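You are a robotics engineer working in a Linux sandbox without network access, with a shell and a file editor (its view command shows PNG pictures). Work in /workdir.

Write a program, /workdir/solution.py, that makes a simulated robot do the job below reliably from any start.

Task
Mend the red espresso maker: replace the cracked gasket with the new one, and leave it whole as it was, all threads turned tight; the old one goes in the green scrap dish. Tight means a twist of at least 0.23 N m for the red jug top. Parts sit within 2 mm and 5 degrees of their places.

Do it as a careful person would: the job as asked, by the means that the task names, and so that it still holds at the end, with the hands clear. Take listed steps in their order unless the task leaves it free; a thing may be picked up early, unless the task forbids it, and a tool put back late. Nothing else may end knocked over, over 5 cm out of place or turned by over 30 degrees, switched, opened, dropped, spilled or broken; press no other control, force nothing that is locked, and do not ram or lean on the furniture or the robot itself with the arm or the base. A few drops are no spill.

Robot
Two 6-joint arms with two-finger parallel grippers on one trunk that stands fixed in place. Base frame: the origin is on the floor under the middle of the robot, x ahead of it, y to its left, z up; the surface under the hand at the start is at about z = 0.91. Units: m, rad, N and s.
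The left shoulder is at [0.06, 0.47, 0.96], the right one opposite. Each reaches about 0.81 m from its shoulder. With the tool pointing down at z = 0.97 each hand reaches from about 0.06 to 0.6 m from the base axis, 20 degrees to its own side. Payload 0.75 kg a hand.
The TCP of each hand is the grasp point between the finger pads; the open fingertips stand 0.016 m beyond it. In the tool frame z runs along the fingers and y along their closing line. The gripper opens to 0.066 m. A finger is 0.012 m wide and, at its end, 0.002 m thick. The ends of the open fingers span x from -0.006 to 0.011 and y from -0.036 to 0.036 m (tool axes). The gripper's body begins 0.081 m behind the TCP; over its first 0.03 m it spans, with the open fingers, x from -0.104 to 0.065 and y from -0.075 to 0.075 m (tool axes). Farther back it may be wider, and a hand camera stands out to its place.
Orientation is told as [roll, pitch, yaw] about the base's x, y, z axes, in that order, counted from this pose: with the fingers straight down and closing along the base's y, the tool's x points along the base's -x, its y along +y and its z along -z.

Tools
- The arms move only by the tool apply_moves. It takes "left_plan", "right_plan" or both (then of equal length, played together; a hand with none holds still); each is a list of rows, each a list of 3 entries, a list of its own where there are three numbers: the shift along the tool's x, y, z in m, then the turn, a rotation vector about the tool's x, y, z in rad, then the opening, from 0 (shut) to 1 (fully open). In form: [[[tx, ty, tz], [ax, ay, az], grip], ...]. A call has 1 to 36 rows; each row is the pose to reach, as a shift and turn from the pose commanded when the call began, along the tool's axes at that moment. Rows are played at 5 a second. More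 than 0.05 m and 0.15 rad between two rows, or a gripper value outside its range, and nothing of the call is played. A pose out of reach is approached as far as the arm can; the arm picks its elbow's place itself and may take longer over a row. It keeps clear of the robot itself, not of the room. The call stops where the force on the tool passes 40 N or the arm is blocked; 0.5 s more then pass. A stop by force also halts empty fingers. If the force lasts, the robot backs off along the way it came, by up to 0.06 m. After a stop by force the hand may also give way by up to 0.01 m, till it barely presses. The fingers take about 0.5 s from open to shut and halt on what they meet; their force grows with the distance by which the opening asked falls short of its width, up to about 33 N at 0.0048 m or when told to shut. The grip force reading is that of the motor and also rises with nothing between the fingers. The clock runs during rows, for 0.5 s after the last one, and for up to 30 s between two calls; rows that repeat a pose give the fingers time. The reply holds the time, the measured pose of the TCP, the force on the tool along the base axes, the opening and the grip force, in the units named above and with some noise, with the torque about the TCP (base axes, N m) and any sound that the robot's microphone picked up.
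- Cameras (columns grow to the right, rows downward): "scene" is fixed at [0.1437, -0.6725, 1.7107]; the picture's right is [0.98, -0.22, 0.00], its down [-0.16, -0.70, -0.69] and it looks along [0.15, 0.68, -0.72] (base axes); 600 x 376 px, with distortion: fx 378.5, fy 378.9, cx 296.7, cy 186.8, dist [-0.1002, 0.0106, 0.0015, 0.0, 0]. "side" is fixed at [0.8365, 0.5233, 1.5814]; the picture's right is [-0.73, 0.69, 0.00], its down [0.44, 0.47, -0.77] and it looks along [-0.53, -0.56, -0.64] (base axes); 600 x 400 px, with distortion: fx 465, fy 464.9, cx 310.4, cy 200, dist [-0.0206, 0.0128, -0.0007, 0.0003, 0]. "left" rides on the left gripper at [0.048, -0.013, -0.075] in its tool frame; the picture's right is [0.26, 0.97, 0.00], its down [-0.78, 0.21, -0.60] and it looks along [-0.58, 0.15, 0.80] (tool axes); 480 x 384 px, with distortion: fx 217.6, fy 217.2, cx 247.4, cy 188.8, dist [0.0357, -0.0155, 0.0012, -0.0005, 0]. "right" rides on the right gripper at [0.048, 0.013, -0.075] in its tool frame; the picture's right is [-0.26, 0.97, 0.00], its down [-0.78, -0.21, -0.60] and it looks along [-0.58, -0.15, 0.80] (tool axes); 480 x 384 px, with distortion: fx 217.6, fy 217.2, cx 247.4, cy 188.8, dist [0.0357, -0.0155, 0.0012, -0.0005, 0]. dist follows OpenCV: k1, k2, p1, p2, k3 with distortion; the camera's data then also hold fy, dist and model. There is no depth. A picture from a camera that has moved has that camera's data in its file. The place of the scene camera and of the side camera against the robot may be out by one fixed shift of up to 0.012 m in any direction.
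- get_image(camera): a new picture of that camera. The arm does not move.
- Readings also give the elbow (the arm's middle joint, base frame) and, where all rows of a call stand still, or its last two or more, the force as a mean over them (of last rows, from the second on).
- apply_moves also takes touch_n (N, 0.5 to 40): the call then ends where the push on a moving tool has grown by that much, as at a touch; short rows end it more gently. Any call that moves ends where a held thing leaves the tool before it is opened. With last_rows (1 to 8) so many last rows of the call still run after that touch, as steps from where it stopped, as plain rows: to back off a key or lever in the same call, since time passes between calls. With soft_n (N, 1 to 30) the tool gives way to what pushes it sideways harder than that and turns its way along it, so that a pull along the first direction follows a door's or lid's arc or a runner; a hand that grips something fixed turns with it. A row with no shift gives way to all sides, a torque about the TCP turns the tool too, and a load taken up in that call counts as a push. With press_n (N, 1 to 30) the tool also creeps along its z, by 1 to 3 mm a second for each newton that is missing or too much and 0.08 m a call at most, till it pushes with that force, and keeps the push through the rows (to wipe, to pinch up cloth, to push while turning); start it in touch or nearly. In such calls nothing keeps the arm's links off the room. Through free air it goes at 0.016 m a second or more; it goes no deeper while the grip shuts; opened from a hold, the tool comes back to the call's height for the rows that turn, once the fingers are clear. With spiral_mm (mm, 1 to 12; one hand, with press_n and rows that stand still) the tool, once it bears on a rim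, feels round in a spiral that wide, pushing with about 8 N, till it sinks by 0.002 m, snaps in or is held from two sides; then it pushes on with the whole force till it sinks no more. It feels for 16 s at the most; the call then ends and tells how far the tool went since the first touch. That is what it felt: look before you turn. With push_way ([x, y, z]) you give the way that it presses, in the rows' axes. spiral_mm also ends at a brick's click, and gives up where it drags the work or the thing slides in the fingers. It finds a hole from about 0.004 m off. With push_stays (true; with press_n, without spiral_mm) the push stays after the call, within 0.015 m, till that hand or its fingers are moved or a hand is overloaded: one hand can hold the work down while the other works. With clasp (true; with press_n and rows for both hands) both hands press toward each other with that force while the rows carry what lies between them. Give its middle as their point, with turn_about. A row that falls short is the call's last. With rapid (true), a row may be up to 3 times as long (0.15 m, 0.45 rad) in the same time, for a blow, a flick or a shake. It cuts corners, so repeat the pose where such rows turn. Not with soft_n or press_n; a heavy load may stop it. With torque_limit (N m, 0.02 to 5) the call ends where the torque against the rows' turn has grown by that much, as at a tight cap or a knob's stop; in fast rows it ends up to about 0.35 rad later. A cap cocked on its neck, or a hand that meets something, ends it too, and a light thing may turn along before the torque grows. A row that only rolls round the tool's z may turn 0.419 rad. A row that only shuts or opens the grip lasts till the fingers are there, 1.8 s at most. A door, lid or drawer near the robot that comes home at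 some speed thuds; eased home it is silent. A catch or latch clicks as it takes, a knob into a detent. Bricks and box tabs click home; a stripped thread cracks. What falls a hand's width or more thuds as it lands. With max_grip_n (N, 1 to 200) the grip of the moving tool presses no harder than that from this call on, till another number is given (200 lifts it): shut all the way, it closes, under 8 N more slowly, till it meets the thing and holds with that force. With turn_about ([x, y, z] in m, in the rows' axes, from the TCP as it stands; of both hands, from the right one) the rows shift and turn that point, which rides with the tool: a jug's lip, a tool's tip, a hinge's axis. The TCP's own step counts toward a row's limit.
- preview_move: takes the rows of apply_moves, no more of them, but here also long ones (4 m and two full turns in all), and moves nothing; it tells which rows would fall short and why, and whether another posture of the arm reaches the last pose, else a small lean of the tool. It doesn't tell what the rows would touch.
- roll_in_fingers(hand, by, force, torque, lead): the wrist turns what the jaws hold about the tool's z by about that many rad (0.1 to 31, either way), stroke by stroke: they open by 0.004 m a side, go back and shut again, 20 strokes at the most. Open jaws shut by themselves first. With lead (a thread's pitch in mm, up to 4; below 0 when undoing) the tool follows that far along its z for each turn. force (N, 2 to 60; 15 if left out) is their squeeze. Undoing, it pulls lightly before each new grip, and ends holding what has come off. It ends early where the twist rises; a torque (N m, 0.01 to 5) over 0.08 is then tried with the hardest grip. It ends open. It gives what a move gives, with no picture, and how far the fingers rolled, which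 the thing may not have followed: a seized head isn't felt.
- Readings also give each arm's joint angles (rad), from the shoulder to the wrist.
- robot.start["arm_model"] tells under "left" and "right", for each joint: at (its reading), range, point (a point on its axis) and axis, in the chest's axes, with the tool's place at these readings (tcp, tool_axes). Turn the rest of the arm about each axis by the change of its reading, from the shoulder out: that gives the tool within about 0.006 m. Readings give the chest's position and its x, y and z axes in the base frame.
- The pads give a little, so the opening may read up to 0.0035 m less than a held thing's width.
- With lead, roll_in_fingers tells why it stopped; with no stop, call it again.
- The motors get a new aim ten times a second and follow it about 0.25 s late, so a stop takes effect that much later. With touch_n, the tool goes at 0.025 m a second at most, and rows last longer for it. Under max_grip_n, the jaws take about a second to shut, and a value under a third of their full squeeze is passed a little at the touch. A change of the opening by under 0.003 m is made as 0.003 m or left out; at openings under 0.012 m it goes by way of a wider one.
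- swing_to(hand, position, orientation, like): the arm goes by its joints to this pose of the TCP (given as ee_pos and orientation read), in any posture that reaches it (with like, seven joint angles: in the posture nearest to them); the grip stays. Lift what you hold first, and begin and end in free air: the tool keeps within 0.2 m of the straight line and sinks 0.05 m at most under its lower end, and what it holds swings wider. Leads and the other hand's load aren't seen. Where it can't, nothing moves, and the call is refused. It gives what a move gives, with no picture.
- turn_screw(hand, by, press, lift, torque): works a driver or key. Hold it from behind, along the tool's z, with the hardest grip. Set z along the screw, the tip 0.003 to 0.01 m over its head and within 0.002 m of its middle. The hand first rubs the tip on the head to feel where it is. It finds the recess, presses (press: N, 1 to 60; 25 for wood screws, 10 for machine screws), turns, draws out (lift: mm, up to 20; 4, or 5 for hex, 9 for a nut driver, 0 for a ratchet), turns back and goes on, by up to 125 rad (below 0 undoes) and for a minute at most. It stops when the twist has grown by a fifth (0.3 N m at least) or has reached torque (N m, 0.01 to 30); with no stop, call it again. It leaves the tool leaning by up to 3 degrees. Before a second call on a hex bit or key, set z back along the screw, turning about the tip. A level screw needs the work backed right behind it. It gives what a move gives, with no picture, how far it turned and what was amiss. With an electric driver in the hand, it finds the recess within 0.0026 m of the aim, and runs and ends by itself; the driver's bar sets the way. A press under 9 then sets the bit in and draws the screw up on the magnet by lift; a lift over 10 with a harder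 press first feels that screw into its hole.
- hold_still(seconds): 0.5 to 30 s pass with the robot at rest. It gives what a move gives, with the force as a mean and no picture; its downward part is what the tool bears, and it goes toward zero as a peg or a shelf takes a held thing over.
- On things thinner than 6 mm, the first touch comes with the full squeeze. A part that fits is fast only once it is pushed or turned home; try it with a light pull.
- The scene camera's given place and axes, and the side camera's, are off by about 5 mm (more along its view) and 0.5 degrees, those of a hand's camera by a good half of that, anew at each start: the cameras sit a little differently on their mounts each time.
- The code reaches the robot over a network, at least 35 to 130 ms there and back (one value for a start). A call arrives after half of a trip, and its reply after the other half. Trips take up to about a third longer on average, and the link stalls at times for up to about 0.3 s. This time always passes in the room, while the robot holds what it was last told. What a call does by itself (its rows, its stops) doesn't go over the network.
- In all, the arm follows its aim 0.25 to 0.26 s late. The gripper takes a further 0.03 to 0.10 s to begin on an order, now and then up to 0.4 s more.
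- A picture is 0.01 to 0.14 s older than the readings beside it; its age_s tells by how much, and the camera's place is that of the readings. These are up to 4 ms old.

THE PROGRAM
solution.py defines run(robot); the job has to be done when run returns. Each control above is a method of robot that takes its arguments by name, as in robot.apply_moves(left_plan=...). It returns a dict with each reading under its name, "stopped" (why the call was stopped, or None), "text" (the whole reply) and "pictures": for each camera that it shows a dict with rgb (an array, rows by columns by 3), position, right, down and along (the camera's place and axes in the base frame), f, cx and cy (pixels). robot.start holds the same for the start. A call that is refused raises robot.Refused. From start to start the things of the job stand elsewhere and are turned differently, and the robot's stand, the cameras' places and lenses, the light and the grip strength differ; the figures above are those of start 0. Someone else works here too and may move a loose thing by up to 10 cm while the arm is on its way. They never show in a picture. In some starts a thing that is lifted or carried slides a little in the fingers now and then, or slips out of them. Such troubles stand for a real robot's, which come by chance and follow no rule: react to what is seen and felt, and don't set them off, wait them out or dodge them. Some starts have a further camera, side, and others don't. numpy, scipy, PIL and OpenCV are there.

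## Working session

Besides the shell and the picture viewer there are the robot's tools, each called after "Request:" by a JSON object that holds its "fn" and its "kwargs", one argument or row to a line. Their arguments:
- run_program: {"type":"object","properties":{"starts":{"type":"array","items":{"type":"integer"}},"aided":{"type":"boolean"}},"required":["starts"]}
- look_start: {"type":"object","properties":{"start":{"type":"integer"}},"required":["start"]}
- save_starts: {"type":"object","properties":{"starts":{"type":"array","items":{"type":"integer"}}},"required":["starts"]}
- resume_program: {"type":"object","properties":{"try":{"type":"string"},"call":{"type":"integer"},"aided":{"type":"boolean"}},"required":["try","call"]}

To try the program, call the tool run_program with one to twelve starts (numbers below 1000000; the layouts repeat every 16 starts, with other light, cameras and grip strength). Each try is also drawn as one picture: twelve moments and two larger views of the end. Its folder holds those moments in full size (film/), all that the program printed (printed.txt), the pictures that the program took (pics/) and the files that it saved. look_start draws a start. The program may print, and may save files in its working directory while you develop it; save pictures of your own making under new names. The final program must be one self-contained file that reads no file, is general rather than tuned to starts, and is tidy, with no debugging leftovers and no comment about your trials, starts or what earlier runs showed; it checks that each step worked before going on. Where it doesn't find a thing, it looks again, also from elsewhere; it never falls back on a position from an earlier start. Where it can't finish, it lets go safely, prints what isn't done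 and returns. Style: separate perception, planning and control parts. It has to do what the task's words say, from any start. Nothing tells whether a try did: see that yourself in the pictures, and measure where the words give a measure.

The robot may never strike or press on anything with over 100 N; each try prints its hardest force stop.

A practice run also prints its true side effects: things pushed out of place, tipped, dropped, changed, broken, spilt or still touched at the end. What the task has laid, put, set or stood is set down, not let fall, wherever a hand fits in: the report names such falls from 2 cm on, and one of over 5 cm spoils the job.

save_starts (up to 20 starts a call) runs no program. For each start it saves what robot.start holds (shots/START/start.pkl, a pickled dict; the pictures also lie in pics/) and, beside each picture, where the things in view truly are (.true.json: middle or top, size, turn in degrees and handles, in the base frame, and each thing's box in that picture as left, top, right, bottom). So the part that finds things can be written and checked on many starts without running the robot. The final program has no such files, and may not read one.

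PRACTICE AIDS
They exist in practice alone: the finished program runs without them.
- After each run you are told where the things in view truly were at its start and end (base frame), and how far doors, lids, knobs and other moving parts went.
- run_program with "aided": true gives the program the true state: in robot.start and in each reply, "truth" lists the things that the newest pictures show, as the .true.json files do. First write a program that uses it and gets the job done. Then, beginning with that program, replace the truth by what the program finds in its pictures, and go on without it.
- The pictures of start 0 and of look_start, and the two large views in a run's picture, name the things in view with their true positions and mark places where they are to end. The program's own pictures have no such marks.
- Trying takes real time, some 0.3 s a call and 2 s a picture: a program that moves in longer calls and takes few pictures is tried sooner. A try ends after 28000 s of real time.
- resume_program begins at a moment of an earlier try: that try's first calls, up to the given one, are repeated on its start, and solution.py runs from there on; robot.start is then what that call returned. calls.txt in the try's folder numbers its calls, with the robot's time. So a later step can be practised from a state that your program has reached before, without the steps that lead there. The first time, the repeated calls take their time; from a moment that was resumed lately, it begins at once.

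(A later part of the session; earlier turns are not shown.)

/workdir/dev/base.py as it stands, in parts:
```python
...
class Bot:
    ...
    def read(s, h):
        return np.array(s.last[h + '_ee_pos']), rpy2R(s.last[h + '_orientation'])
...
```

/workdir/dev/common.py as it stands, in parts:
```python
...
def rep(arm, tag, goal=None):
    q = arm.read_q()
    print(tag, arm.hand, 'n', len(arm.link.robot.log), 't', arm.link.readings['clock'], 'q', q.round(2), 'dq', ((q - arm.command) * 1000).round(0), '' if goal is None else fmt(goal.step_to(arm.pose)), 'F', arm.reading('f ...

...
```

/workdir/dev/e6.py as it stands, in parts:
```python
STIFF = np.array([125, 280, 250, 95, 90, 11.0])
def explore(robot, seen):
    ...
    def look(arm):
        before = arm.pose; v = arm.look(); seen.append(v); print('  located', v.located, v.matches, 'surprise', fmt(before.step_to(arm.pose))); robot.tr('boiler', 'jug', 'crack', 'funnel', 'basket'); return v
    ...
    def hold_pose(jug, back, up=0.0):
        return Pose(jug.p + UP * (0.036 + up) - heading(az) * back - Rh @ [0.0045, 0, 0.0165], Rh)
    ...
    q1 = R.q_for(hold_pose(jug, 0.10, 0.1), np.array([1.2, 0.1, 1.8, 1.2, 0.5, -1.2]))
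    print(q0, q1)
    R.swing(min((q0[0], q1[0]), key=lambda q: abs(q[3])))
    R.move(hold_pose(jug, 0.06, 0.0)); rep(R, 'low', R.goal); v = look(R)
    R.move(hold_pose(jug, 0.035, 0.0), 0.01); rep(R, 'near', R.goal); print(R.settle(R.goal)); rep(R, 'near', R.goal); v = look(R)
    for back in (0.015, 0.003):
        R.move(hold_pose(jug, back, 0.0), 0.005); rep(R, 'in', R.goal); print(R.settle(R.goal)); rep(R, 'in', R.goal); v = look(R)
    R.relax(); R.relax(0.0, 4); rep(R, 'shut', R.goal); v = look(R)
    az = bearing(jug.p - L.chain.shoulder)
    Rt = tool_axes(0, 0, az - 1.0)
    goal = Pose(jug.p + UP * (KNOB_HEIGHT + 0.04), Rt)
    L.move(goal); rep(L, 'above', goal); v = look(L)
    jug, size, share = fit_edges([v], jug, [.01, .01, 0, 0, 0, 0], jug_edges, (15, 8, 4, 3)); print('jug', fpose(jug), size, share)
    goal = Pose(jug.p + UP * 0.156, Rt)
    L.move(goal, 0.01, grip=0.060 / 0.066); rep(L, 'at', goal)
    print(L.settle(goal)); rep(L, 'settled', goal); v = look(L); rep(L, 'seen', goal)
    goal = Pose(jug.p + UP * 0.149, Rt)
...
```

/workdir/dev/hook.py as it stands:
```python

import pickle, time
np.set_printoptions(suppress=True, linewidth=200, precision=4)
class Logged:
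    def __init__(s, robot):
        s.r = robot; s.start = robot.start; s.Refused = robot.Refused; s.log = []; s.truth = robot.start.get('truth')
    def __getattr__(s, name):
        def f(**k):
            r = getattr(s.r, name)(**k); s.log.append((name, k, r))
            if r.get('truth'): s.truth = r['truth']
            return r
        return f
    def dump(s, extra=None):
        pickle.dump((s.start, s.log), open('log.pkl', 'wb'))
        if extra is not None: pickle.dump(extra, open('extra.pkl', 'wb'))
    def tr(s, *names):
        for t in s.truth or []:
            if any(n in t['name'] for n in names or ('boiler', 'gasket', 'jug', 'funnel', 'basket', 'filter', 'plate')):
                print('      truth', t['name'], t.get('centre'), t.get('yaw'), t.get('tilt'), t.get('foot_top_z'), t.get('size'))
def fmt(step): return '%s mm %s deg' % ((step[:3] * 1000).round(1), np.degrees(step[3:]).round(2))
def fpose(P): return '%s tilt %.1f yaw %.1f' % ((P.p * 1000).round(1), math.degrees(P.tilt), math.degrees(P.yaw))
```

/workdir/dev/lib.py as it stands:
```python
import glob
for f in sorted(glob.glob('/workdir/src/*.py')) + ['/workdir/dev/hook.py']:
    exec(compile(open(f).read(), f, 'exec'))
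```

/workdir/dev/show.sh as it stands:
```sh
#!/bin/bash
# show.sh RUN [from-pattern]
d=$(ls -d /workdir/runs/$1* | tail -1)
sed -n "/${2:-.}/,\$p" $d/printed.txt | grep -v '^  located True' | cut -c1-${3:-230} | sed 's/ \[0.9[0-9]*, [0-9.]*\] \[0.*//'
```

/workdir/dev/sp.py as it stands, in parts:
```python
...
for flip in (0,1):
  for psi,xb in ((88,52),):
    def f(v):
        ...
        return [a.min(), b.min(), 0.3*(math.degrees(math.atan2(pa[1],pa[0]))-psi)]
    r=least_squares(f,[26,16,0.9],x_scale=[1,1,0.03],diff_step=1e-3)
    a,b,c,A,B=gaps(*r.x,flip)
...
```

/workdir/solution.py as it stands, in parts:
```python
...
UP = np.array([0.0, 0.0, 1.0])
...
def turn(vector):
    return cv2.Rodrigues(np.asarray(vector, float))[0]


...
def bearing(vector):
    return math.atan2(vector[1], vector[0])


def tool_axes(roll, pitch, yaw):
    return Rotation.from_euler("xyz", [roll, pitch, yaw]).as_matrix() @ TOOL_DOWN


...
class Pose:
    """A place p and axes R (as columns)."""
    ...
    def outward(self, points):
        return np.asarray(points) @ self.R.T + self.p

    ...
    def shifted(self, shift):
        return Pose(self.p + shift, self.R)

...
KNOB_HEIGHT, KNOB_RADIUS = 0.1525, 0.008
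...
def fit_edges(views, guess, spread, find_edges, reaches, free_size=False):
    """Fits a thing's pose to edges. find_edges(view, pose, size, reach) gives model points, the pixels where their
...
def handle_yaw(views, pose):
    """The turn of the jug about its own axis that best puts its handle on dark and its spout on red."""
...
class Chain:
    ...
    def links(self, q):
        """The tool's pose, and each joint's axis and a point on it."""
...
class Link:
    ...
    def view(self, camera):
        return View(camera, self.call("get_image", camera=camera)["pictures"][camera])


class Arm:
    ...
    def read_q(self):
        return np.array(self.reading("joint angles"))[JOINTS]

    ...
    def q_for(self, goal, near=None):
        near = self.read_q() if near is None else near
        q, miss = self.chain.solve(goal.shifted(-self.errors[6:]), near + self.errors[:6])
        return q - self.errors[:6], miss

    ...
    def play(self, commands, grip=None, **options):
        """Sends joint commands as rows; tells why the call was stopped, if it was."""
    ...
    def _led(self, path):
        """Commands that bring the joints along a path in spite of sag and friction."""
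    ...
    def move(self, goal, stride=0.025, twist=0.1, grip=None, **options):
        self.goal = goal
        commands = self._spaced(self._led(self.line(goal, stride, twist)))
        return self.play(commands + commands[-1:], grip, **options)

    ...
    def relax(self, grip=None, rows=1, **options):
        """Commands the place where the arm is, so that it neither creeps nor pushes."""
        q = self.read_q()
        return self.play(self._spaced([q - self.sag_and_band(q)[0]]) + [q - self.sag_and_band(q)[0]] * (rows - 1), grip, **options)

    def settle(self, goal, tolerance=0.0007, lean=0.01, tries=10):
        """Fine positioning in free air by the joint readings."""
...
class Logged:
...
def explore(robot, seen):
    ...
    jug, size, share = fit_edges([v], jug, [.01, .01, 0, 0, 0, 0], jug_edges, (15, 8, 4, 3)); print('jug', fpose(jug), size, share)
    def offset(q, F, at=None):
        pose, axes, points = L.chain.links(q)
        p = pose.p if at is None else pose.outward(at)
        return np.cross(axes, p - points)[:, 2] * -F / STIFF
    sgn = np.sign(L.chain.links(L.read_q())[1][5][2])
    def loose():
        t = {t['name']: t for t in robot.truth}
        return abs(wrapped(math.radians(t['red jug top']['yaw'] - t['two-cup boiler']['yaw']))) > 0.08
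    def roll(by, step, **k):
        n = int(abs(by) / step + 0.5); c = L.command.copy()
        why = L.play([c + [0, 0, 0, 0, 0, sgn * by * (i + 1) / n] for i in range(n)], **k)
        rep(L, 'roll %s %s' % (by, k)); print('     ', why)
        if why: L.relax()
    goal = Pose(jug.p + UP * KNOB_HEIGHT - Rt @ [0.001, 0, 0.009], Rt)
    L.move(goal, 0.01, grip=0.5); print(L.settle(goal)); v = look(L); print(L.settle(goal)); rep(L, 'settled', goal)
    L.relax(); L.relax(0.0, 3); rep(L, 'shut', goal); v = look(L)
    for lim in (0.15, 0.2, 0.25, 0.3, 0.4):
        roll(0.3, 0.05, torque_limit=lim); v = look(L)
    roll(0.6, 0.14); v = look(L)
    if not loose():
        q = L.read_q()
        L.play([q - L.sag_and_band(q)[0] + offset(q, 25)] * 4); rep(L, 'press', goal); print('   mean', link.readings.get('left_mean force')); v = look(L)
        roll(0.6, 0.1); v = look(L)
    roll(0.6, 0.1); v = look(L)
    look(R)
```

```bash
cd /workdir; python3 - <<'EOF'
s=open('dev/sp.py').read()
s=s.replace("((88,52),)","((90,52),(95,0),(100,0))").replace("[26,16,0.9]","[26,14,0.65]")
open('dev/sp.py','w').write(s)
EOF
python3 dev/sp.py
```

```text
0 [30.7376 18.13    0.7157] 41.005489378058776 [ 0. -0.  0.] A [ -0.2447  36.9992 131.    ] B [ 54.9511  -5.3906 121.5   ] B-body 10.600979168020402
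   open [30.7365 17.4337  0.5597] 32.06963371837667 4.000692780385251 3.9989448242331935 6.529931530676947
   z 111 0.04128070115297078 -0.573029537081875 10.739710725634538
   z 119 -0.03284089873220353 0.5787965777220618 10.468450399621851
0 [27.4615 17.969   0.7159] 41.017382518861005 [0. 0. 0.] A [ -3.5246  36.8317 131.    ] B [ 51.8479  -5.4655 122.    ] B-body 7.568708865421172
   open [27.4633 17.4563  0.5564] 31.880061849527074 4.000549210137876 3.9992633697064317 3.4598315465199505
   z 111 0.09048683718269501 -0.5780011253889441 7.722197814862831
   z 119 -0.08221141264149168 0.5725659049171634 7.421751096389947
0 [24.3303 17.7082  0.7222] 41.38003798464649 [0. 0. 0.] A [ -6.7747  36.3745 131.    ] B [ 49.1993  -5.4069 123.    ] B-body 4.900474589619051
   open [24.3451 17.3997  0.5592] 32.04177525016152 4.000339873294202 3.9995646443990474 0.7830691709251312
   z 111 0.13560347874347656 -0.6286246232182071 5.072406782111287
   z 119 -0.1275945689746507 0.6488906374935777 4.735350210956419
1 [26.4957 14.1838  0.6848] 39.23479012972457 [-0. -0. -0.] A [ -0.2173  36.9994 131.    ] B [ 55.3462  -5.4945 120.    ] B-body 9.511980661614713
   open [26.5018 14.3187  0.5342] 30.61020181447018 3.9998274121313946 4.0001667323614996 5.9231436599651905
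   z 111 -0.5734999859048244 0.04594512856176802 9.168467792561657
   z 119 0.6239900159856475 -0.044271734942916474 9.90000746996468
1 [23.2806 14.1033  0.688 ] 39.417444285390744 [-0. -0. -0.] A [ -3.505   36.8336 131.    ] B [ 52.3333  -5.4951 121.    ] B-body 6.640224018813783
   open [23.2822 14.4026  0.532 ] 30.483032276413095 3.9996025295406414 4.000354199009248 2.9816510932052576
   z 111 -0.4524731909059838 0.0458213790815174 6.33485869469666
   z 119 0.5064369427137194 -0.04642540296352493 6.994085282004693
1 [20.1991 13.8675  0.6963] 39.89332199816167 [ 0. -0. -0.] A [ -6.7743  36.3746 131.    ] B [ 49.5531  -5.5    122.    ] B-body 4.094618236562887
   open [20.1774 14.345   0.5343] 30.61138136965491 3.9993416843410228 4.0005430267402 0.34925137704388476
   z 111 -0.3353813623130293 0.04531413366424708 3.8418002446834976
   z 119 0.3919813349524901 -0.04361566181276544 4.39546597474465
```

```bash
cd /workdir; python3 - <<'EOF'
s=open('dev/e6.py').read()
s=s[:s.index("    az = bearing(jug.p - L.chain.shoulder)")]
s+='''    def offset(q, F, at=None):
        pose, axes, points = L.chain.links(q)
        p = pose.p if at is None else pose.outward(at)
        return np.cross(axes, p - points)[:, 2] * -F / STIFF
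    def spanner(angle, roll=0.0, up=0.0):
        return jug @ Pose([0, 0, 0], turn(UP * angle)) @ Pose([0.0265, 0.0142, 0.1315 + up], tool_axes(0, 0, math.radians(39.2 + 180) - roll))
    L.move(spanner(0, 0.15, 0.06)); rep(L, 'above', L.goal); v = look(L)
    jug, size, share = fit_edges([v], jug, [.01, .01, 0, 0, 0, 0], jug_edges, (15, 8, 4, 3)); jug = handle_yaw([v], jug); print('jug', fpose(jug), size, share)
    L.move(spanner(0, 0.15, 0.022), 0.01); L.settle(L.goal); v = look(L)
    L.move(spanner(0, 0.15), 0.005); L.settle(L.goal); rep(L, 'in', L.goal); v = look(L)
    L.move(spanner(0), twist=0.04); rep(L, 'contact', L.goal); v = look(L)
    a = 0
    for k in range(14):
        step = 0.03 if k < 8 else 0.1
        path = [L.q_for(spanner(a + step * s))[0] for s in (0.33, 0.66, 1)]
        a += step
        cs = L._led(path)
        L.play(cs + cs[-1:] * 2); rep(L, 'crank', spanner(a))
        v = look(L)
    L.move(spanner(a, 0.15), twist=0.05); L.move(spanner(a, 0.15, 0.06), 0.01); look(R)
    R.relax(1.0, 3); R.move(hold_pose(jug, 0.10, 0.02), 0.015); look(R)
    az = bearing(jug.p - L.chain.shoulder)
    sgn = np.sign(L.chain.links(L.read_q())[1][5][2])
    def roll(by, step, **k):
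        n = int(abs(by) / step + 0.5); c = L.command.copy()
        why = L.play([c + [0, 0, 0, 0, 0, sgn * by * (i + 1) / n] for i in range(n)], **k)
        rep(L, 'roll %s %s' % (by, k))
        return why
    L.move(Pose(jug.p + UP * 0.195, tool_axes(0, 0, az - 1)))
    for stroke in range(3):
        Rt = tool_axes(0, 0, az - 2.7)
        if stroke: roll(-5.4, 0.4)
        L.move(Pose(jug.p + UP * 0.19, Rt)); v = look(L)
        jug, size, share = fit_edges([v], jug, [.01, .01, 0.0, 0, 0, 0], jug_edges, (15, 8, 4, 3)); print('jug', fpose(jug), size, share)
        t = {t['name']: t for t in robot.truth}; jug.p[2] = t['red jug top']['foot_top_z'][0] - 0.049
        goal = Pose(jug.p + UP * KNOB_HEIGHT - Rt @ [0.001, 0, 0.007], Rt)
        L.move(goal, 0.01, grip=0.5); print(L.settle(goal)); rep(L, 'settled', goal)
        L.relax(); L.relax(0.0, 3); rep(L, 'shut', goal)
        for k in range(9):
            roll(0.6, 0.12); v = look(L)
        p = L.pose
        L.move(p.shifted(UP * 0.012), 0.003); rep(L, 'pull', L.goal); look(L); look(R)
        t = {t['name']: t for t in robot.truth}
        if t['two-cup boiler']['foot_top_z'][0] < 0.913:
            L.move(p.shifted(UP * 0.05), 0.005); look(L); look(R); seen.append(link.view('side')); robot.tr()
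            return
        L.move(p, 0.003); L.relax(0.5, 3); L.move(p.shifted(UP * 0.03))
'''
open('dev/e9.py','w').write(s)
EOF
cat src/*.py dev/hook.py dev/common.py dev/e9.py > solution.py
```

```text
(no output)
```

Request:
{"fn": "run_program", "kwargs": {
  "starts": [0],
  "aided": true
}}

```text
start 0: the program ran to its end; ended at 217 s after 196 calls; force stops 0; side effects: none; picture: runs/010_start0/film.png
truly, at the start (base frame, m): two-cup boiler middle [0.379, 0.115, 0.939], turned -136.0 degrees; new gasket middle [0.442, -0.023, 0.932], turned -96.0 degrees; red jug top middle [0.387, 0.123, 1.013], turned -136.0 degrees; scrap top [0.485, 0.299, 0.914], turned 148.0 degrees; green scrap dish middle [0.485, 0.299, 0.919], turned 148.0 degrees; spares box middle [0.442, -0.023, 0.92], turned -96.0 degrees; kitchen scale tare button middle [0.664, 0.185, 0.929], slid to -0.0 (shut 0.0, open 0.002)
truly, at the end (base frame, m): two-cup boiler middle [0.379, 0.12, 0.939], turned 137.0 degrees; new gasket middle [0.442, -0.023, 0.932], turned -96.0 degrees; red jug top middle [0.384, 0.11, 1.017], turned 118.0 degrees; scrap top [0.485, 0.299, 0.914], turned 148.0 degrees; spares box middle [0.442, -0.023, 0.92], turned -96.0 degrees; green scrap dish middle [0.485, 0.299, 0.919], turned 148.0 degrees; kitchen scale tare button middle [0.664, 0.185, 0.929], slid to -0.0 (shut 0.0, open 0.002); top cutlery unit drawer middle [0.54, -0.148, 0.78], slid to 0.0 (shut 0.0, open 0.475); saucer middle [0.7, 0.05, 0.918], turned -90.0 degrees; pantry cupboard drawer middle [0.54, 0.285, 0.781], slid to 0.0 (shut 0.0, open 0.475); saucer middle [0.68, -0.09, 0.918], turned -90.0 degrees; kitchen scale middle [0.75, 0.24, 0.919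], turned -90.0 degrees
truly, parts that move: kitchen scale tare button slides from 0 (shut) to 2 (open) mm: -0 at the start, -0 to -0 on the way, -0 at the end; pantry cupboard drawer slides from 0 (shut) to 475 (open) mm: 0 at the start, 0 to 0 on the way, 0 at the end; top cutlery unit drawer slides from 0 (shut) to 475 (open) mm: 0 at the start, 0 to 0 on the way, 0 at the end; second cutlery unit drawer slides from 0 (shut) to 475 (open) mm: 0 at the start, 0 to 0 on the way, 0 at the end
boiler [0.376, 0.121, 0.939] 10.0 0 [0.91, 0.968] [0.077, 0.077, 0.058]
      truth red jug top [0.366, 0.125, 1.017] -20.0 0 [0.963, 1.07] [0.117, 0.074, 0.107]
roll 0.6 {} left n 183 t 203.8 q [0.78 0.41 0.94 0.11 1.79 0.87] dq [ -2.  21.  10.  -2.  -3. -15.]  F [-1.3, 1.3, 0.1] T [-0.06, -0.06, 0.01] o 0.0151 32.7 None
  located True 388 surprise [0.3 0.4 0.1] mm [ 0.01 -0.09  0.08] deg
      truth two-cup boiler [0.378, 0.12, 0.939] 44.0 0 [0.91, 0.968] [0.077, 0.077, 0.058]
      truth red jug top [0.366, 0.118, 1.017] 14.0 0 [0.963, 1.07] [0.117, 0.074, 0.107]
roll 0.6 {} left n 185 t 205.9 q [0.78 0.41 0.94 0.11 1.79 1.48] dq [-3. 21. 10.  0. -2. -7.]  F [0.5, 0.3, 0.7] T [-0.05, 0.1, -0.03] o 0.0151 33.4 None
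  located True 433 surprise [-0.9 -0.1  0.2] mm [ 0.02  0.04 -0.05] deg
      truth two-cup boiler [0.377, 0.12, 0.939] 78.0 0 [0.91, 0.968] [0.077, 0.077, 0.058]
      truth red jug top [0.369, 0.111, 1.017] 49.0 0 [0.963, 1.07] [0.117, 0.074, 0.107]
roll 0.6 {} left n 187 t 208.0 q [0.78 0.41 0.94 0.11 1.8  2.08] dq [-2. 21.  8.  0.  2. -5.]  F [-5.0, 4.0, -5.5] T [-0.17, -0.13, -0.01] o 0.0151 33.0 None
  located True 353 surprise [-0.1  0.4 -0.5] mm [0.1  0.01 0.06] deg
      truth two-cup boiler [0.377, 0.121, 0.939] 113.0 0 [0.91, 0.968] [0.077, 0.077, 0.058]
      truth red jug top [0.375, 0.109, 1.017] 83.0 0 [0.963, 1.07] [0.117, 0.074, 0.107]
roll 0.6 {} left n 189 t 210.1 q [0.78 0.41 0.94 0.11 1.79 2.68] dq [-2. 21.  8. -2. -2. -5.]  F [2.1, -0.7, -0.1] T [0.13, -0.04, -0.08] o 0.0151 32.8 None
  located True 137 surprise [-1.  -0.3 -0.2] mm [ 0.09  0.09 -0.13] deg
      truth two-cup boiler [0.378, 0.12, 0.939] 137.0 0 [0.91, 0.968] [0.077, 0.077, 0.058]
      truth red jug top [0.383, 0.109, 1.017] 117.0 0 [0.963, 1.07] [0.117, 0.074, 0.107]
pull left n 191 t 212.2 q [0.78 0.44 0.87 0.11 1.84 2.68] dq [-0. 12. 13.  0. -3.  2.] [ 1.1 -1.2 -3.3] mm [0.29 0.27 0.12] deg F [-8.7, 8.8, -9.5] T [-0.08, -0.11, 0.0] o 0.0151 33.2 None
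  located True 136 surprise [ 0.4  0.1 -0.3] mm [ 0.05  0.04 -0.02] deg
      truth two-cup boiler [0.378, 0.12, 0.947] 137.0 0 [0.918, 0.977] [0.077, 0.077, 0.058]
      truth red jug top [0.384, 0.109, 1.025] 118.0 0 [0.971, 1.079] [0.117, 0.074, 0.107]
  located True 215 surprise [-0.  -0.   0.1] mm [-0.01 -0.04 -0.  ] deg
      truth two-cup boiler [0.378, 0.12, 0.947] 137.0 0 [0.918, 0.977] [0.077, 0.077, 0.058]
      truth red jug top [0.384, 0.109, 1.025] 118.0 0 [0.971, 1.079] [0.117, 0.074, 0.107]
```

```bash
cd /workdir; dev/show.sh 010 '^shut right' 200
```

```text
shut right n 37 t 40.9 q [ 1.23  0.6   1.48 -1.74  0.44  1.99] dq [  0.  28.   8.   9.   2. -10.] [ 1.2 -0.3 -0.2] mm [ 0.2   0.23 -0.17] deg F [0.5, -0.6, -0.8] T [-0.05, -0.01, 0.09] o 0.0614 32.5 N
      truth two-cup boiler [0.379, 0.115, 0.939] -135.0 0
      truth red jug top [0.388, 0.122, 1.013] -135.0 0
above left n 39 t 44.5 q [ 0.73  0.41  0.86  0.11  1.88 -1.09] dq [ 0.  1. 20.  1. -4.  3.] [ 2.2 -0.2 -0. ] mm [-0.25 -0.47  0.06] deg F [-8.2, 6.6, -6.0] T [0.02, -0.04, 0.01] o 0.066 0.1 None
      truth two-cup boiler [0.379, 0.115, 0.939] -135.0 0
      truth red jug top [0.388, 0.122, 1.013] -135.0 0
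jug [381.1 122.4 910. ] tilt 0.0 yaw 44.0 0.999999999412445 0.6276595744680851
      truth two-cup boiler [0.379, 0.115, 0.939] -135.0 0
      truth red jug top [0.388, 0.122, 1.013] -135.0 0
in left n 46 t 52.1 q [ 0.73  0.36  1.13  0.11  1.66 -1.09] dq [ 1.  5.  8.  0. -2.  0.] [-0.2  0.2  0.6] mm [-0.04 -0.02 -0.04] deg F [-1.1, 1.0, -0.5] T [-0.03, -0.06, 0.04] o 0.066 0.1 None
      truth two-cup boiler [0.379, 0.115, 0.939] -135.0 0
      truth red jug top [0.388, 0.122, 1.013] -135.0 0
contact left n 48 t 54.3 q [ 0.73  0.36  1.13  0.11  1.66 -0.94] dq [-2. 13.  6.  1.  2. -8.] [-0.   0.9  0.7] mm [ 0.09  0.04 -0.09] deg F [-2.9, 2.2, -1.8] T [0.07, 0.09, -0.06] o 0.066 0.1 None
      truth two-cup boiler [0.378, 0.115, 0.939] -135.0 0
      truth red jug top [0.387, 0.123, 1.013] -135.0 0
crank left n 50 t 56.6 q [ 0.74  0.36  1.13  0.11  1.66 -0.92] dq [ -2.  38.  -2.  -3.   6. -15.] [0.  0.6 1. ] mm [ 0.17 -0.02 -0.54] deg F [4.7, -2.0, 2.8] T [0.0, 0.11, -0.18] o 0.066 0.2 None
      truth two-cup boiler [0.378, 0.116, 0.94] -134.0 1
      truth red jug top [0.386, 0.123, 1.014] -134.0 1
crank left n 52 t 58.9 q [ 0.74  0.35  1.14  0.11  1.66 -0.9 ] dq [ -2.  41.  -7.  -3.   7. -33.] [0.3 1.2 2.1] mm [ 0.11 -0.16 -1.51] deg F [2.2, -1.2, -4.9] T [-0.2, -0.26, -0.43] o 0.066 0.1 None
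      truth two-cup boiler [0.378, 0.117, 0.94] -134.0 1
      truth red jug top [0.386, 0.123, 1.014] -134.0 1
crank left n 54 t 61.2 q [ 0.74  0.35  1.14  0.1   1.66 -0.88] dq [ -3.  37. -10.  -5.   7. -40.] [0.6 0.4 1. ] mm [ 0.14 -0.06 -1.98] deg F [6.0, -4.1, 5.4] T [-0.06, -0.17, -0.61] o 0.066 0.3 None
      truth two-cup boiler [0.377, 0.117, 0.94] -134.0 1
      truth red jug top [0.386, 0.123, 1.014] -133.0 1
crank left n 56 t 63.5 q [ 0.74  0.35  1.14  0.1   1.66 -0.85] dq [ -1.  47. -15.  -6.  11. -47.] [1.  0.6 2.7] mm [ 0.22 -0.26 -2.36] deg F [5.7, -1.8, -0.6] T [-0.16, -0.26, -0.72] o 0.066 0.2 None
      truth two-cup boiler [0.377, 0.117, 0.94] -134.0 1
      truth red jug top [0.385, 0.123, 1.014] -131.0 1
crank left n 58 t 65.7 q [ 0.74  0.35  1.15  0.1   1.66 -0.83] dq [  2.  39.  -9.  -7.   8. -58.] [-0.   0.4  1.4] mm [ 0.34 -0.18 -3.14] deg F [8.9, -5.3, 4.1] T [0.02, -0.24, -0.83] o 0.0661 0.0 Non
      truth two-cup boiler [0.377, 0.117, 0.94] -133.0 1
      truth red jug top [0.385, 0.124, 1.014] -130.0 1
crank left n 60 t 68.0 q [ 0.74  0.34  1.16  0.1   1.65 -0.78] dq [  1.  35.   1.  -4.   2. -33.] [-0.9  1.3  1.5] mm [ 0.15 -0.2  -1.67] deg F [7.7, -5.5, 3.2] T [0.14, -0.09, -0.46] o 0.0661 0.3 Non
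      truth two-cup boiler [0.377, 0.117, 0.94] -133.0 1
      truth red jug top [0.384, 0.125, 1.014] -127.0 1
crank left n 62 t 70.3 q [ 0.74  0.34  1.17  0.11  1.65 -0.74] dq [ -3.  32.   8.  -2.   2. -31.] [0.7 1.5 1.9] mm [-0.1  -0.26 -1.33] deg F [3.9, -2.6, 0.6] T [0.02, 0.0, -0.42] o 0.0661 0.4 None
      truth two-cup boiler [0.377, 0.117, 0.94] -133.0 1
      truth red jug top [0.384, 0.124, 1.014] -125.0 1
crank left n 64 t 72.6 q [ 0.74  0.33  1.17  0.11  1.65 -0.71] dq [ -3.  32.   3.  -4.  -0. -28.] [0.1 0.6 2.6] mm [-0.15 -0.29 -1.28] deg F [6.4, -3.4, 3.9] T [0.02, 0.1, -0.42] o 0.0661 0.4 None
      truth two-cup boiler [0.377, 0.117, 0.94] -133.0 1
      truth red jug top [0.384, 0.125, 1.014] -123.0 1
crank left n 66 t 75.0 q [ 0.74  0.32  1.18  0.11  1.64 -0.6 ] dq [ -6.  38.   1.  -6.  -0. -26.] [0.8 2.3 1.8] mm [-0.04 -0.33 -0.99] deg F [6.9, -5.1, 2.5] T [-0.05, -0.01, -0.31] o 0.066 0.2 None
      truth two-cup boiler [0.377, 0.117, 0.94] -133.0 1
      truth red jug top [0.383, 0.125, 1.014] -117.0 1
crank left n 68 t 77.3 q [ 0.75  0.31  1.21  0.11  1.63 -0.49] dq [ -5.  34.   9.  -3.  -7. -22.] [-0.8  1.5  1.2] mm [-0.32 -0.22 -0.88] deg F [8.7, -6.2, 4.3] T [0.04, 0.0, -0.24] o 0.066 0.9 None
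      truth two-cup boiler [0.377, 0.117, 0.939] -132.0 1
      truth red jug top [0.382, 0.127, 1.014] -111.0 1
crank left n 70 t 79.7 q [ 0.76  0.31  1.21  0.1   1.63 -0.37] dq [-3. 37.  2. -4.  2. -8.] [-0.3  1.6  1.6] mm [ 0.07 -0.3  -0.18] deg F [7.3, -6.2, 3.3] T [0.15, 0.05, -0.14] o 0.066 0.2 None
      truth two-cup boiler [0.378, 0.117, 0.94] -133.0 1
      truth red jug top [0.381, 0.126, 1.014] -105.0 1
crank left n 72 t 82.2 q [ 0.76  0.3   1.23  0.11  1.62 -0.27] dq [-3. 36. 10. -2. -2. -8.] [-1.2  1.7 -0.5] mm [ 0.04 -0.09 -0.19] deg F [7.8, -7.9, 2.9] T [0.02, 0.13, -0.06] o 0.066 0.1 None
      truth two-cup boiler [0.378, 0.117, 0.94] -133.0 1
      truth red jug top [0.38, 0.127, 1.014] -98.0 1
crank left n 74 t 84.5 q [ 0.77  0.3   1.23  0.11  1.62 -0.16] dq [-5. 34.  9.  0. -4. -8.] [-0.7  2.1 -0.1] mm [-0.15  0.04  0.01] deg F [8.2, -7.0, 3.5] T [0.12, 0.08, -0.09] o 0.066 0.1 None
      truth two-cup boiler [0.378, 0.117, 0.94] -133.0 1
      truth red jug top [0.379, 0.127, 1.014] -92.0 1
crank left n 76 t 86.7 q [ 0.78  0.3   1.22  0.11  1.64 -0.06] dq [ -6.  31.  -4.  -0.   8. -17.] [0.1 2.4 2.9] mm [ 0.08 -0.12 -0.5 ] deg F [4.8, -4.2, 3.8] T [0.06, 0.1, -0.2] o 0.066 0.0 None
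      truth two-cup boiler [0.378, 0.117, 0.94] -133.0 1
      truth red jug top [0.378, 0.127, 1.014] -88.0 1
      truth two-cup boiler [0.378, 0.117, 0.94] -133.0 1
      truth red jug top [0.378, 0.126, 1.014] -88.0 1
      truth two-cup boiler [0.378, 0.117, 0.939] -133.0 0
      truth red jug top [0.378, 0.128, 1.013] -88.0 0
      truth two-cup boiler [0.378, 0.117, 0.939] -133.0 0
      truth red jug top [0.378, 0.128, 1.013] -88.0 0
jug [379.1 125.6 910. ] tilt 0.0 yaw 44.0 1.0000000014117467 0.8333333333333334
False
settled left n 97 t 112.3 q [ 0.79  0.43  0.93  0.11  1.8  -2.71] dq [ 0. 48.  8.  0.  2.  0.] [-0.1 -0.4  0.1] mm [0.07 0.14 0.02] deg F [0.4, 0.5, -3.0] T [-0.13, -0.06, 0.0] o 0.033 0.1 None
shut left n 99 t 114.3 q [ 0.79  0.43  0.92  0.11  1.8  -2.71] dq [ 0. 24.  6.  0.  0.  0.] [-0.5 -0.8  1.6] mm [-0.02 -0.1  -0.07] deg F [-2.0, 1.3, -0.2] T [0.0, 0.06, 0.0] o 0.0151 33.1 None
roll 0.6 {} left n 100 t 115.9 q [ 0.79  0.43  0.92  0.11  1.8  -2.12] dq [ 0. 24.  6.  0.  0. -5.]  F [-1.2, 2.7, 1.1] T [-0.1, -0.14, 0.0] o 0.0151 32.9 None
      truth two-cup boiler [0.378, 0.117, 0.939] -99.0 0
      truth red jug top [0.372, 0.126, 1.014] -54.0 0
roll 0.6 {} left n 102 t 117.9 q [ 0.79  0.43  0.92  0.11  1.79 -1.52] dq [  0.  24.   6.  -2.  -2. -10.]  F [0.4, -0.7, 1.8] T [0.13, 0.08, -0.04] o 0.0151 33.5 None
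      truth two-cup boiler [0.378, 0.117, 0.939] -88.0 0
      truth red jug top [0.368, 0.121, 1.014] -20.0 0
roll 0.6 {} left n 104 t 119.9 q [ 0.79  0.43  0.92  0.11  1.8  -0.92] dq [  0.  24.   6.  -2.   0. -10.]  F [-1.2, 0.8, -0.5] T [-0.07, 0.07, -0.05] o 0.0151 33.3 None
      truth two-cup boiler [0.378, 0.118, 0.939] -53.0 0
      truth red jug top [0.367, 0.115, 1.014] 15.0 0
roll 0.6 {} left n 106 t 122.0 q [ 0.79  0.43  0.92  0.11  1.8  -0.32] dq [ 0. 24.  6. -2.  0. -9.]  F [0.9, -0.6, 0.1] T [0.0, 0.13, -0.04] o 0.0151 33.3 None
      truth two-cup boiler [0.377, 0.117, 0.939] -19.0 0
      truth red jug top [0.37, 0.109, 1.014] 49.0 0
roll 0.6 {} left n 108 t 124.2 q [0.79 0.43 0.92 0.11 1.8  0.28] dq [ 0. 24.  6. -2.  2. -9.]  F [-2.1, 2.6, 0.1] T [-0.01, -0.02, -0.02] o 0.0151 32.6 None
      truth two-cup boiler [0.377, 0.117, 0.939] 16.0 0
      truth red jug top [0.375, 0.106, 1.014] 84.0 0
roll 0.6 {} left n 110 t 126.3 q [0.79 0.43 0.92 0.11 1.8  0.88] dq [-2. 24.  4. -2.  2. -8.]  F [2.4, -2.7, 0.9] T [0.2, 0.17, -0.12] o 0.0151 32.9 None
      truth two-cup boiler [0.378, 0.117, 0.939] 50.0 0
      truth red jug top [0.383, 0.107, 1.014] 118.0 0
roll 0.6 {} left n 112 t 128.4 q [0.79 0.43 0.92 0.11 1.79 1.48] dq [ -2.  24.   6.  -4.  -2. -11.]  F [3.6, -2.6, 5.9] T [0.1, 0.04, -0.08] o 0.0151 33.4 None
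      truth two-cup boiler [0.378, 0.117, 0.939] 52.0 0
      truth red jug top [0.388, 0.112, 1.014] 152.0 0
roll 0.6 {} left n 114 t 130.5 q [0.79 0.42 0.92 0.11 1.79 2.08] dq [  0.  22.   6.  -2.  -2. -11.]  F [0.8, 0.1, 2.5] T [0.07, -0.03, -0.08] o 0.0151 33.4 None
      truth two-cup boiler [0.378, 0.116, 0.939] 52.0 0
      truth red jug top [0.389, 0.118, 1.014] -174.0 0
roll 0.6 {} left n 116 t 132.5 q [0.79 0.42 0.92 0.11 1.79 2.68] dq [ 0. 22.  6. -2. -2. -9.]  F [0.8, -1.4, 2.6] T [-0.07, -0.28, -0.05] o 0.0151 33.2 None
      truth two-cup boiler [0.378, 0.116, 0.939] 54.0 0
      truth red jug top [0.386, 0.124, 1.015] -139.0 0
pull left n 118 t 134.7 q [0.79 0.44 0.87 0.11 1.83 2.68] dq [ -0.   2.  34.   0. -16.   4.] [ 0.3 -0.3 -4.7] mm [0.21 0.2  0.24] deg F [-7.8, 8.4, -9.1] T [-0.12, -0.11, 0.01] o 0.0151 33.1 None
      truth two-cup boiler [0.378, 0.116, 0.946] 54.0 0
      truth red jug top [0.387, 0.123, 1.022] -139.0 0
      truth two-cup boiler [0.378, 0.116, 0.946] 54.0 0
      truth red jug top [0.387, 0.123, 1.022] -139.0 0
roll -5.4 {} left n 124 t 142.7 q [ 0.79  0.48  0.73  0.11  1.94 -2.71] dq [-1. 14.  9. -1. -0. 13.]  F [-4.2, 4.8, -5.1] T [-0.06, -0.05, -0.03] o 0.0332 0.0 None
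      truth two-cup boiler [0.377, 0.117, 0.939] 54.0 0
      truth red jug top [0.386, 0.125, 1.015] -139.0 0
jug [377.8 125.6 911. ] tilt 0.0 yaw 44.0 1.0000000019676996 0.8805970149253731
False
settled left n 137 t 153.9 q [ 0.79  0.42  0.92  0.11  1.79 -2.71] dq [ 0. 44.  4. -3.  2.  0.] [ 0.3 -0.7  4.4] mm [-0.47 -0.46  0.03] deg F [6.8, -6.0, 2.6] T [0.11, 0.05, -0.01] o 0.0332 0.0 None
shut left n 139 t 155.9 q [ 0.79  0.42  0.92  0.11  1.79 -2.71] dq [ 0. 24.  8.  0.  2.  0.] [ 0.4 -0.8  6.3] mm [-0.76 -0.73  0.03] deg F [-3.8, 3.2, -1.1] T [-0.11, -0.08, -0.02] o 0.0151 32.8 None
roll 0.6 {} left n 140 t 157.5 q [ 0.79  0.42  0.92  0.11  1.79 -2.12] dq [  0.  24.   8.   0.   0. -11.]  F [5.4, -5.8, 5.5] T [0.21, 0.06, -0.02] o 0.0151 33.7 None
      truth two-cup boiler [0.376, 0.115, 0.939] 87.0 1
      truth red jug top [0.379, 0.126, 1.015] -105.0 1
roll 0.6 {} left n 142 t 159.5 q [ 0.79  0.42  0.92  0.11  1.79 -1.52] dq [ 0. 24. 10. -2. -2. -8.]  F [2.3, -2.5, -0.5] T [0.0, -0.01, 0.02] o 0.0151 32.6 None
      truth two-cup boiler [0.378, 0.115, 0.939] 122.0 0
      truth red jug top [0.374, 0.126, 1.015] -71.0 0
roll 0.6 {} left n 144 t 161.5 q [ 0.79  0.42  0.92  0.11  1.79 -0.92] dq [ 0. 24. 10. -2. -2. -8.]  F [-0.9, 1.3, 0.6] T [-0.04, -0.16, -0.02] o 0.0151 33.5 None
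      truth two-cup boiler [0.378, 0.115, 0.939] 156.0 0
      truth red jug top [0.368, 0.121, 1.015] -37.0 0
roll 0.6 {} left n 146 t 163.5 q [ 0.79  0.42  0.92  0.11  1.79 -0.32] dq [ 0. 24. 10. -2. -2. -9.]  F [3.6, -3.3, -0.5] T [0.14, 0.07, -0.1] o 0.0151 32.9 None
      truth two-cup boiler [0.379, 0.115, 0.939] -169.0 0
      truth red jug top [0.367, 0.116, 1.015] -2.0 0
roll 0.6 {} left n 148 t 165.7 q [0.79 0.42 0.92 0.11 1.78 0.28] dq [ 0. 24. 10. -4. -4. -6.]  F [-1.6, 2.1, -0.5] T [0.01, -0.19, 0.05] o 0.0151 32.6 None
      truth two-cup boiler [0.379, 0.116, 0.939] -135.0 0
      truth red jug top [0.37, 0.109, 1.015] 32.0 0
roll 0.6 {} left n 150 t 167.7 q [0.79 0.42 0.92 0.11 1.78 0.88] dq [ -2.  24.  10.  -6.  -4. -10.]  F [4.7, -4.5, 2.8] T [0.14, -0.07, -0.06] o 0.0151 32.7 None
      truth two-cup boiler [0.379, 0.116, 0.939] -102.0 0
      truth red jug top [0.375, 0.106, 1.015] 66.0 0
roll 0.6 {} left n 152 t 169.8 q [0.79 0.42 0.93 0.11 1.78 1.48] dq [ -2.  22.  12.  -2.  -4. -10.]  F [3.5, -4.2, 5.1] T [0.16, 0.04, -0.05] o 0.0151 32.5 None
      truth two-cup boiler [0.378, 0.117, 0.939] -82.0 0
      truth red jug top [0.381, 0.105, 1.015] 100.0 0
roll 0.6 {} left n 154 t 171.9 q [0.79 0.42 0.93 0.11 1.78 2.08] dq [  0.  22.  12.  -4.  -4. -13.]  F [5.6, -5.6, 7.0] T [0.14, -0.11, -0.07] o 0.0151 32.7 None
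      truth two-cup boiler [0.378, 0.117, 0.939] -58.0 0
      truth red jug top [0.387, 0.109, 1.015] 134.0 0
roll 0.6 {} left n 156 t 173.9 q [0.79 0.41 0.93 0.11 1.78 2.68] dq [-2. 21. 14. -4. -5. -9.]  F [7.9, -7.0, 8.2] T [0.22, 0.11, -0.08] o 0.0151 32.8 None
      truth two-cup boiler [0.378, 0.117, 0.939] -51.0 0
      truth red jug top [0.389, 0.115, 1.015] 169.0 0
pull left n 158 t 176.1 q [0.79 0.43 0.87 0.11 1.83 2.68] dq [ 2.  4. 26.  0. -9.  2.] [-0.4 -1.  -3.5] mm [0.25 0.24 0.01] deg F [-8.3, 7.5, -9.3] T [-0.17, -0.04, -0.01] o 0.0151 33.0 None
      truth two-cup boiler [0.377, 0.118, 0.947] -51.0 0
      truth red jug top [0.389, 0.115, 1.024] 169.0 0
      truth two-cup boiler [0.378, 0.118, 0.947] -51.0 0
      truth red jug top [0.389, 0.115, 1.024] 169.0 0
roll -5.4 {} left n 164 t 184.2 q [ 0.79  0.48  0.73  0.11  1.92 -2.7 ] dq [-1. 12. 11.  0. -5. 12.]  F [3.9, -3.9, 4.5] T [0.07, 0.12, -0.01] o 0.0332 0.1 None
      truth two-cup boiler [0.377, 0.119, 0.939] -51.0 0
      truth red jug top [0.389, 0.117, 1.015] 169.0 0
jug [378.3 127.8 912. ] tilt 0.0 yaw 44.0 1.00000000070032 0.8648648648648649
True
settled left n 170 t 189.6 q [ 0.79  0.42  0.94  0.11  1.79 -2.72] dq [ 0. 24.  6. -3.  3.  0.] [0.  0.5 0.2] mm [0.12 0.02 0.02] deg F [-0.5, 0.6, -0.7] T [0.0, 0.1, -0.03] o 0.0332 0.0 None
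shut left n 172 t 191.8 q [ 0.79  0.42  0.94  0.11  1.79 -2.72] dq [ 0. 24.  8.  0.  0.  0.] [0.  0.5 0.2] mm [0.12 0.02 0.02] deg F [1.1, -2.4, 0.1] T [0.15, 0.06, -0.03] o 0.0151 32.9 None
roll 0.6 {} left n 173 t 193.4 q [ 0.79  0.42  0.94  0.11  1.79 -2.13] dq [  0.  22.   8.  -2.  -2. -10.]  F [-1.4, 2.3, 0.0] T [-0.01, -0.15, -0.06] o 0.0151 32.9 None
      truth two-cup boiler [0.377, 0.119, 0.939] -50.0 0
      truth red jug top [0.388, 0.124, 1.016] -157.0 0
roll 0.6 {} left n 175 t 195.3 q [ 0.79  0.42  0.94  0.11  1.79 -1.53] dq [  0.  22.   8.  -2.  -3. -11.]  F [-0.3, 0.7, -0.7] T [-0.12, -0.24, -0.06] o 0.0151 32.7 None
      truth two-cup boiler [0.377, 0.12, 0.939] -31.0 0
      truth red jug top [0.384, 0.13, 1.016] -123.0 0
roll 0.6 {} left n 177 t 197.3 q [ 0.79  0.41  0.94  0.11  1.79 -0.93] dq [  0.  21.  11.  -2.  -5. -13.]  F [1.8, -0.7, 1.5] T [0.0, -0.11, -0.08] o 0.0151 33.1 None
      truth two-cup boiler [0.377, 0.12, 0.939] -28.0 0
      truth red jug top [0.377, 0.132, 1.016] -89.0 0
roll 0.6 {} left n 179 t 199.6 q [ 0.79  0.41  0.94  0.11  1.79 -0.32] dq [ 0. 19. 10. -2. -5. -9.]  F [-1.9, 2.0, 0.2] T [0.0, -0.14, -0.06] o 0.0151 33.5 None
      truth two-cup boiler [0.377, 0.12, 0.939] -24.0 0
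      truth red jug top [0.37, 0.13, 1.017] -54.0 0
roll 0.6 {} left n 181 t 201.8 q [0.79 0.41 0.94 0.11 1.79 0.28] dq [ 0. 21. 10. -4.  0. -8.]  F [-5.9, 5.3, -1.7] T [-0.08, -0.1, 0.04] o 0.0151 33.1 None
      truth two-cup boiler [0.376, 0.121, 0.939] 10.0 0
      truth red jug top [0.366, 0.125, 1.017] -20.0 0
roll 0.6 {} left n 183 t 203.8 q [0.78 0.41 0.94 0.11 1.79 0.87] dq [ -2.  21.  10.  -2.  -3. -15.]  F [-1.3, 1.3, 0.1] T [-0.06, -0.06, 0.01] o 0.0151 32.7 None
      truth two-cup boiler [0.378, 0.12, 0.939] 44.0 0
      truth red jug top [0.366, 0.118, 1.017] 14.0 0
roll 0.6 {} left n 185 t 205.9 q [0.78 0.41 0.94 0.11 1.79 1.48] dq [-3. 21. 10.  0. -2. -7.]  F [0.5, 0.3, 0.7] T [-0.05, 0.1, -0.03] o 0.0151 33.4 None
      truth two-cup boiler [0.377, 0.12, 0.939] 78.0 0
      truth red jug top [0.369, 0.111, 1.017] 49.0 0
roll 0.6 {} left n 187 t 208.0 q [0.78 0.41 0.94 0.11 1.8  2.08] dq [-2. 21.  8.  0.  2. -5.]  F [-5.0, 4.0, -5.5] T [-0.17, -0.13, -0.01] o 0.0151 33.0 None
      truth two-cup boiler [0.377, 0.121, 0.939] 113.0 0
      truth red jug top [0.375, 0.109, 1.017] 83.0 0
roll 0.6 {} left n 189 t 210.1 q [0.78 0.41 0.94 0.11 1.79 2.68] dq [-2. 21.  8. -2. -2. -5.]  F [2.1, -0.7, -0.1] T [0.13, -0.04, -0.08] o 0.0151 32.8 None
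      truth two-cup boiler [0.378, 0.12, 0.939] 137.0 0
      truth red jug top [0.383, 0.109, 1.017] 117.0 0
pull left n 191 t 212.2 q [0.78 0.44 0.87 0.11 1.84 2.68] dq [-0. 12. 13.  0. -3.  2.] [ 1.1 -1.2 -3.3] mm [0.29 0.27 0.12] deg F [-8.7, 8.8, -9.5] T [-0.08, -0.11, 0.0] o 0.0151 33.2 None
      truth two-cup boiler [0.378, 0.12, 0.947] 137.0 0
      truth red jug top [0.384, 0.109, 1.025] 118.0 0
      truth two-cup boiler [0.378, 0.12, 0.947] 137.0 0
      truth red jug top [0.384, 0.109, 1.025] 118.0 0
```

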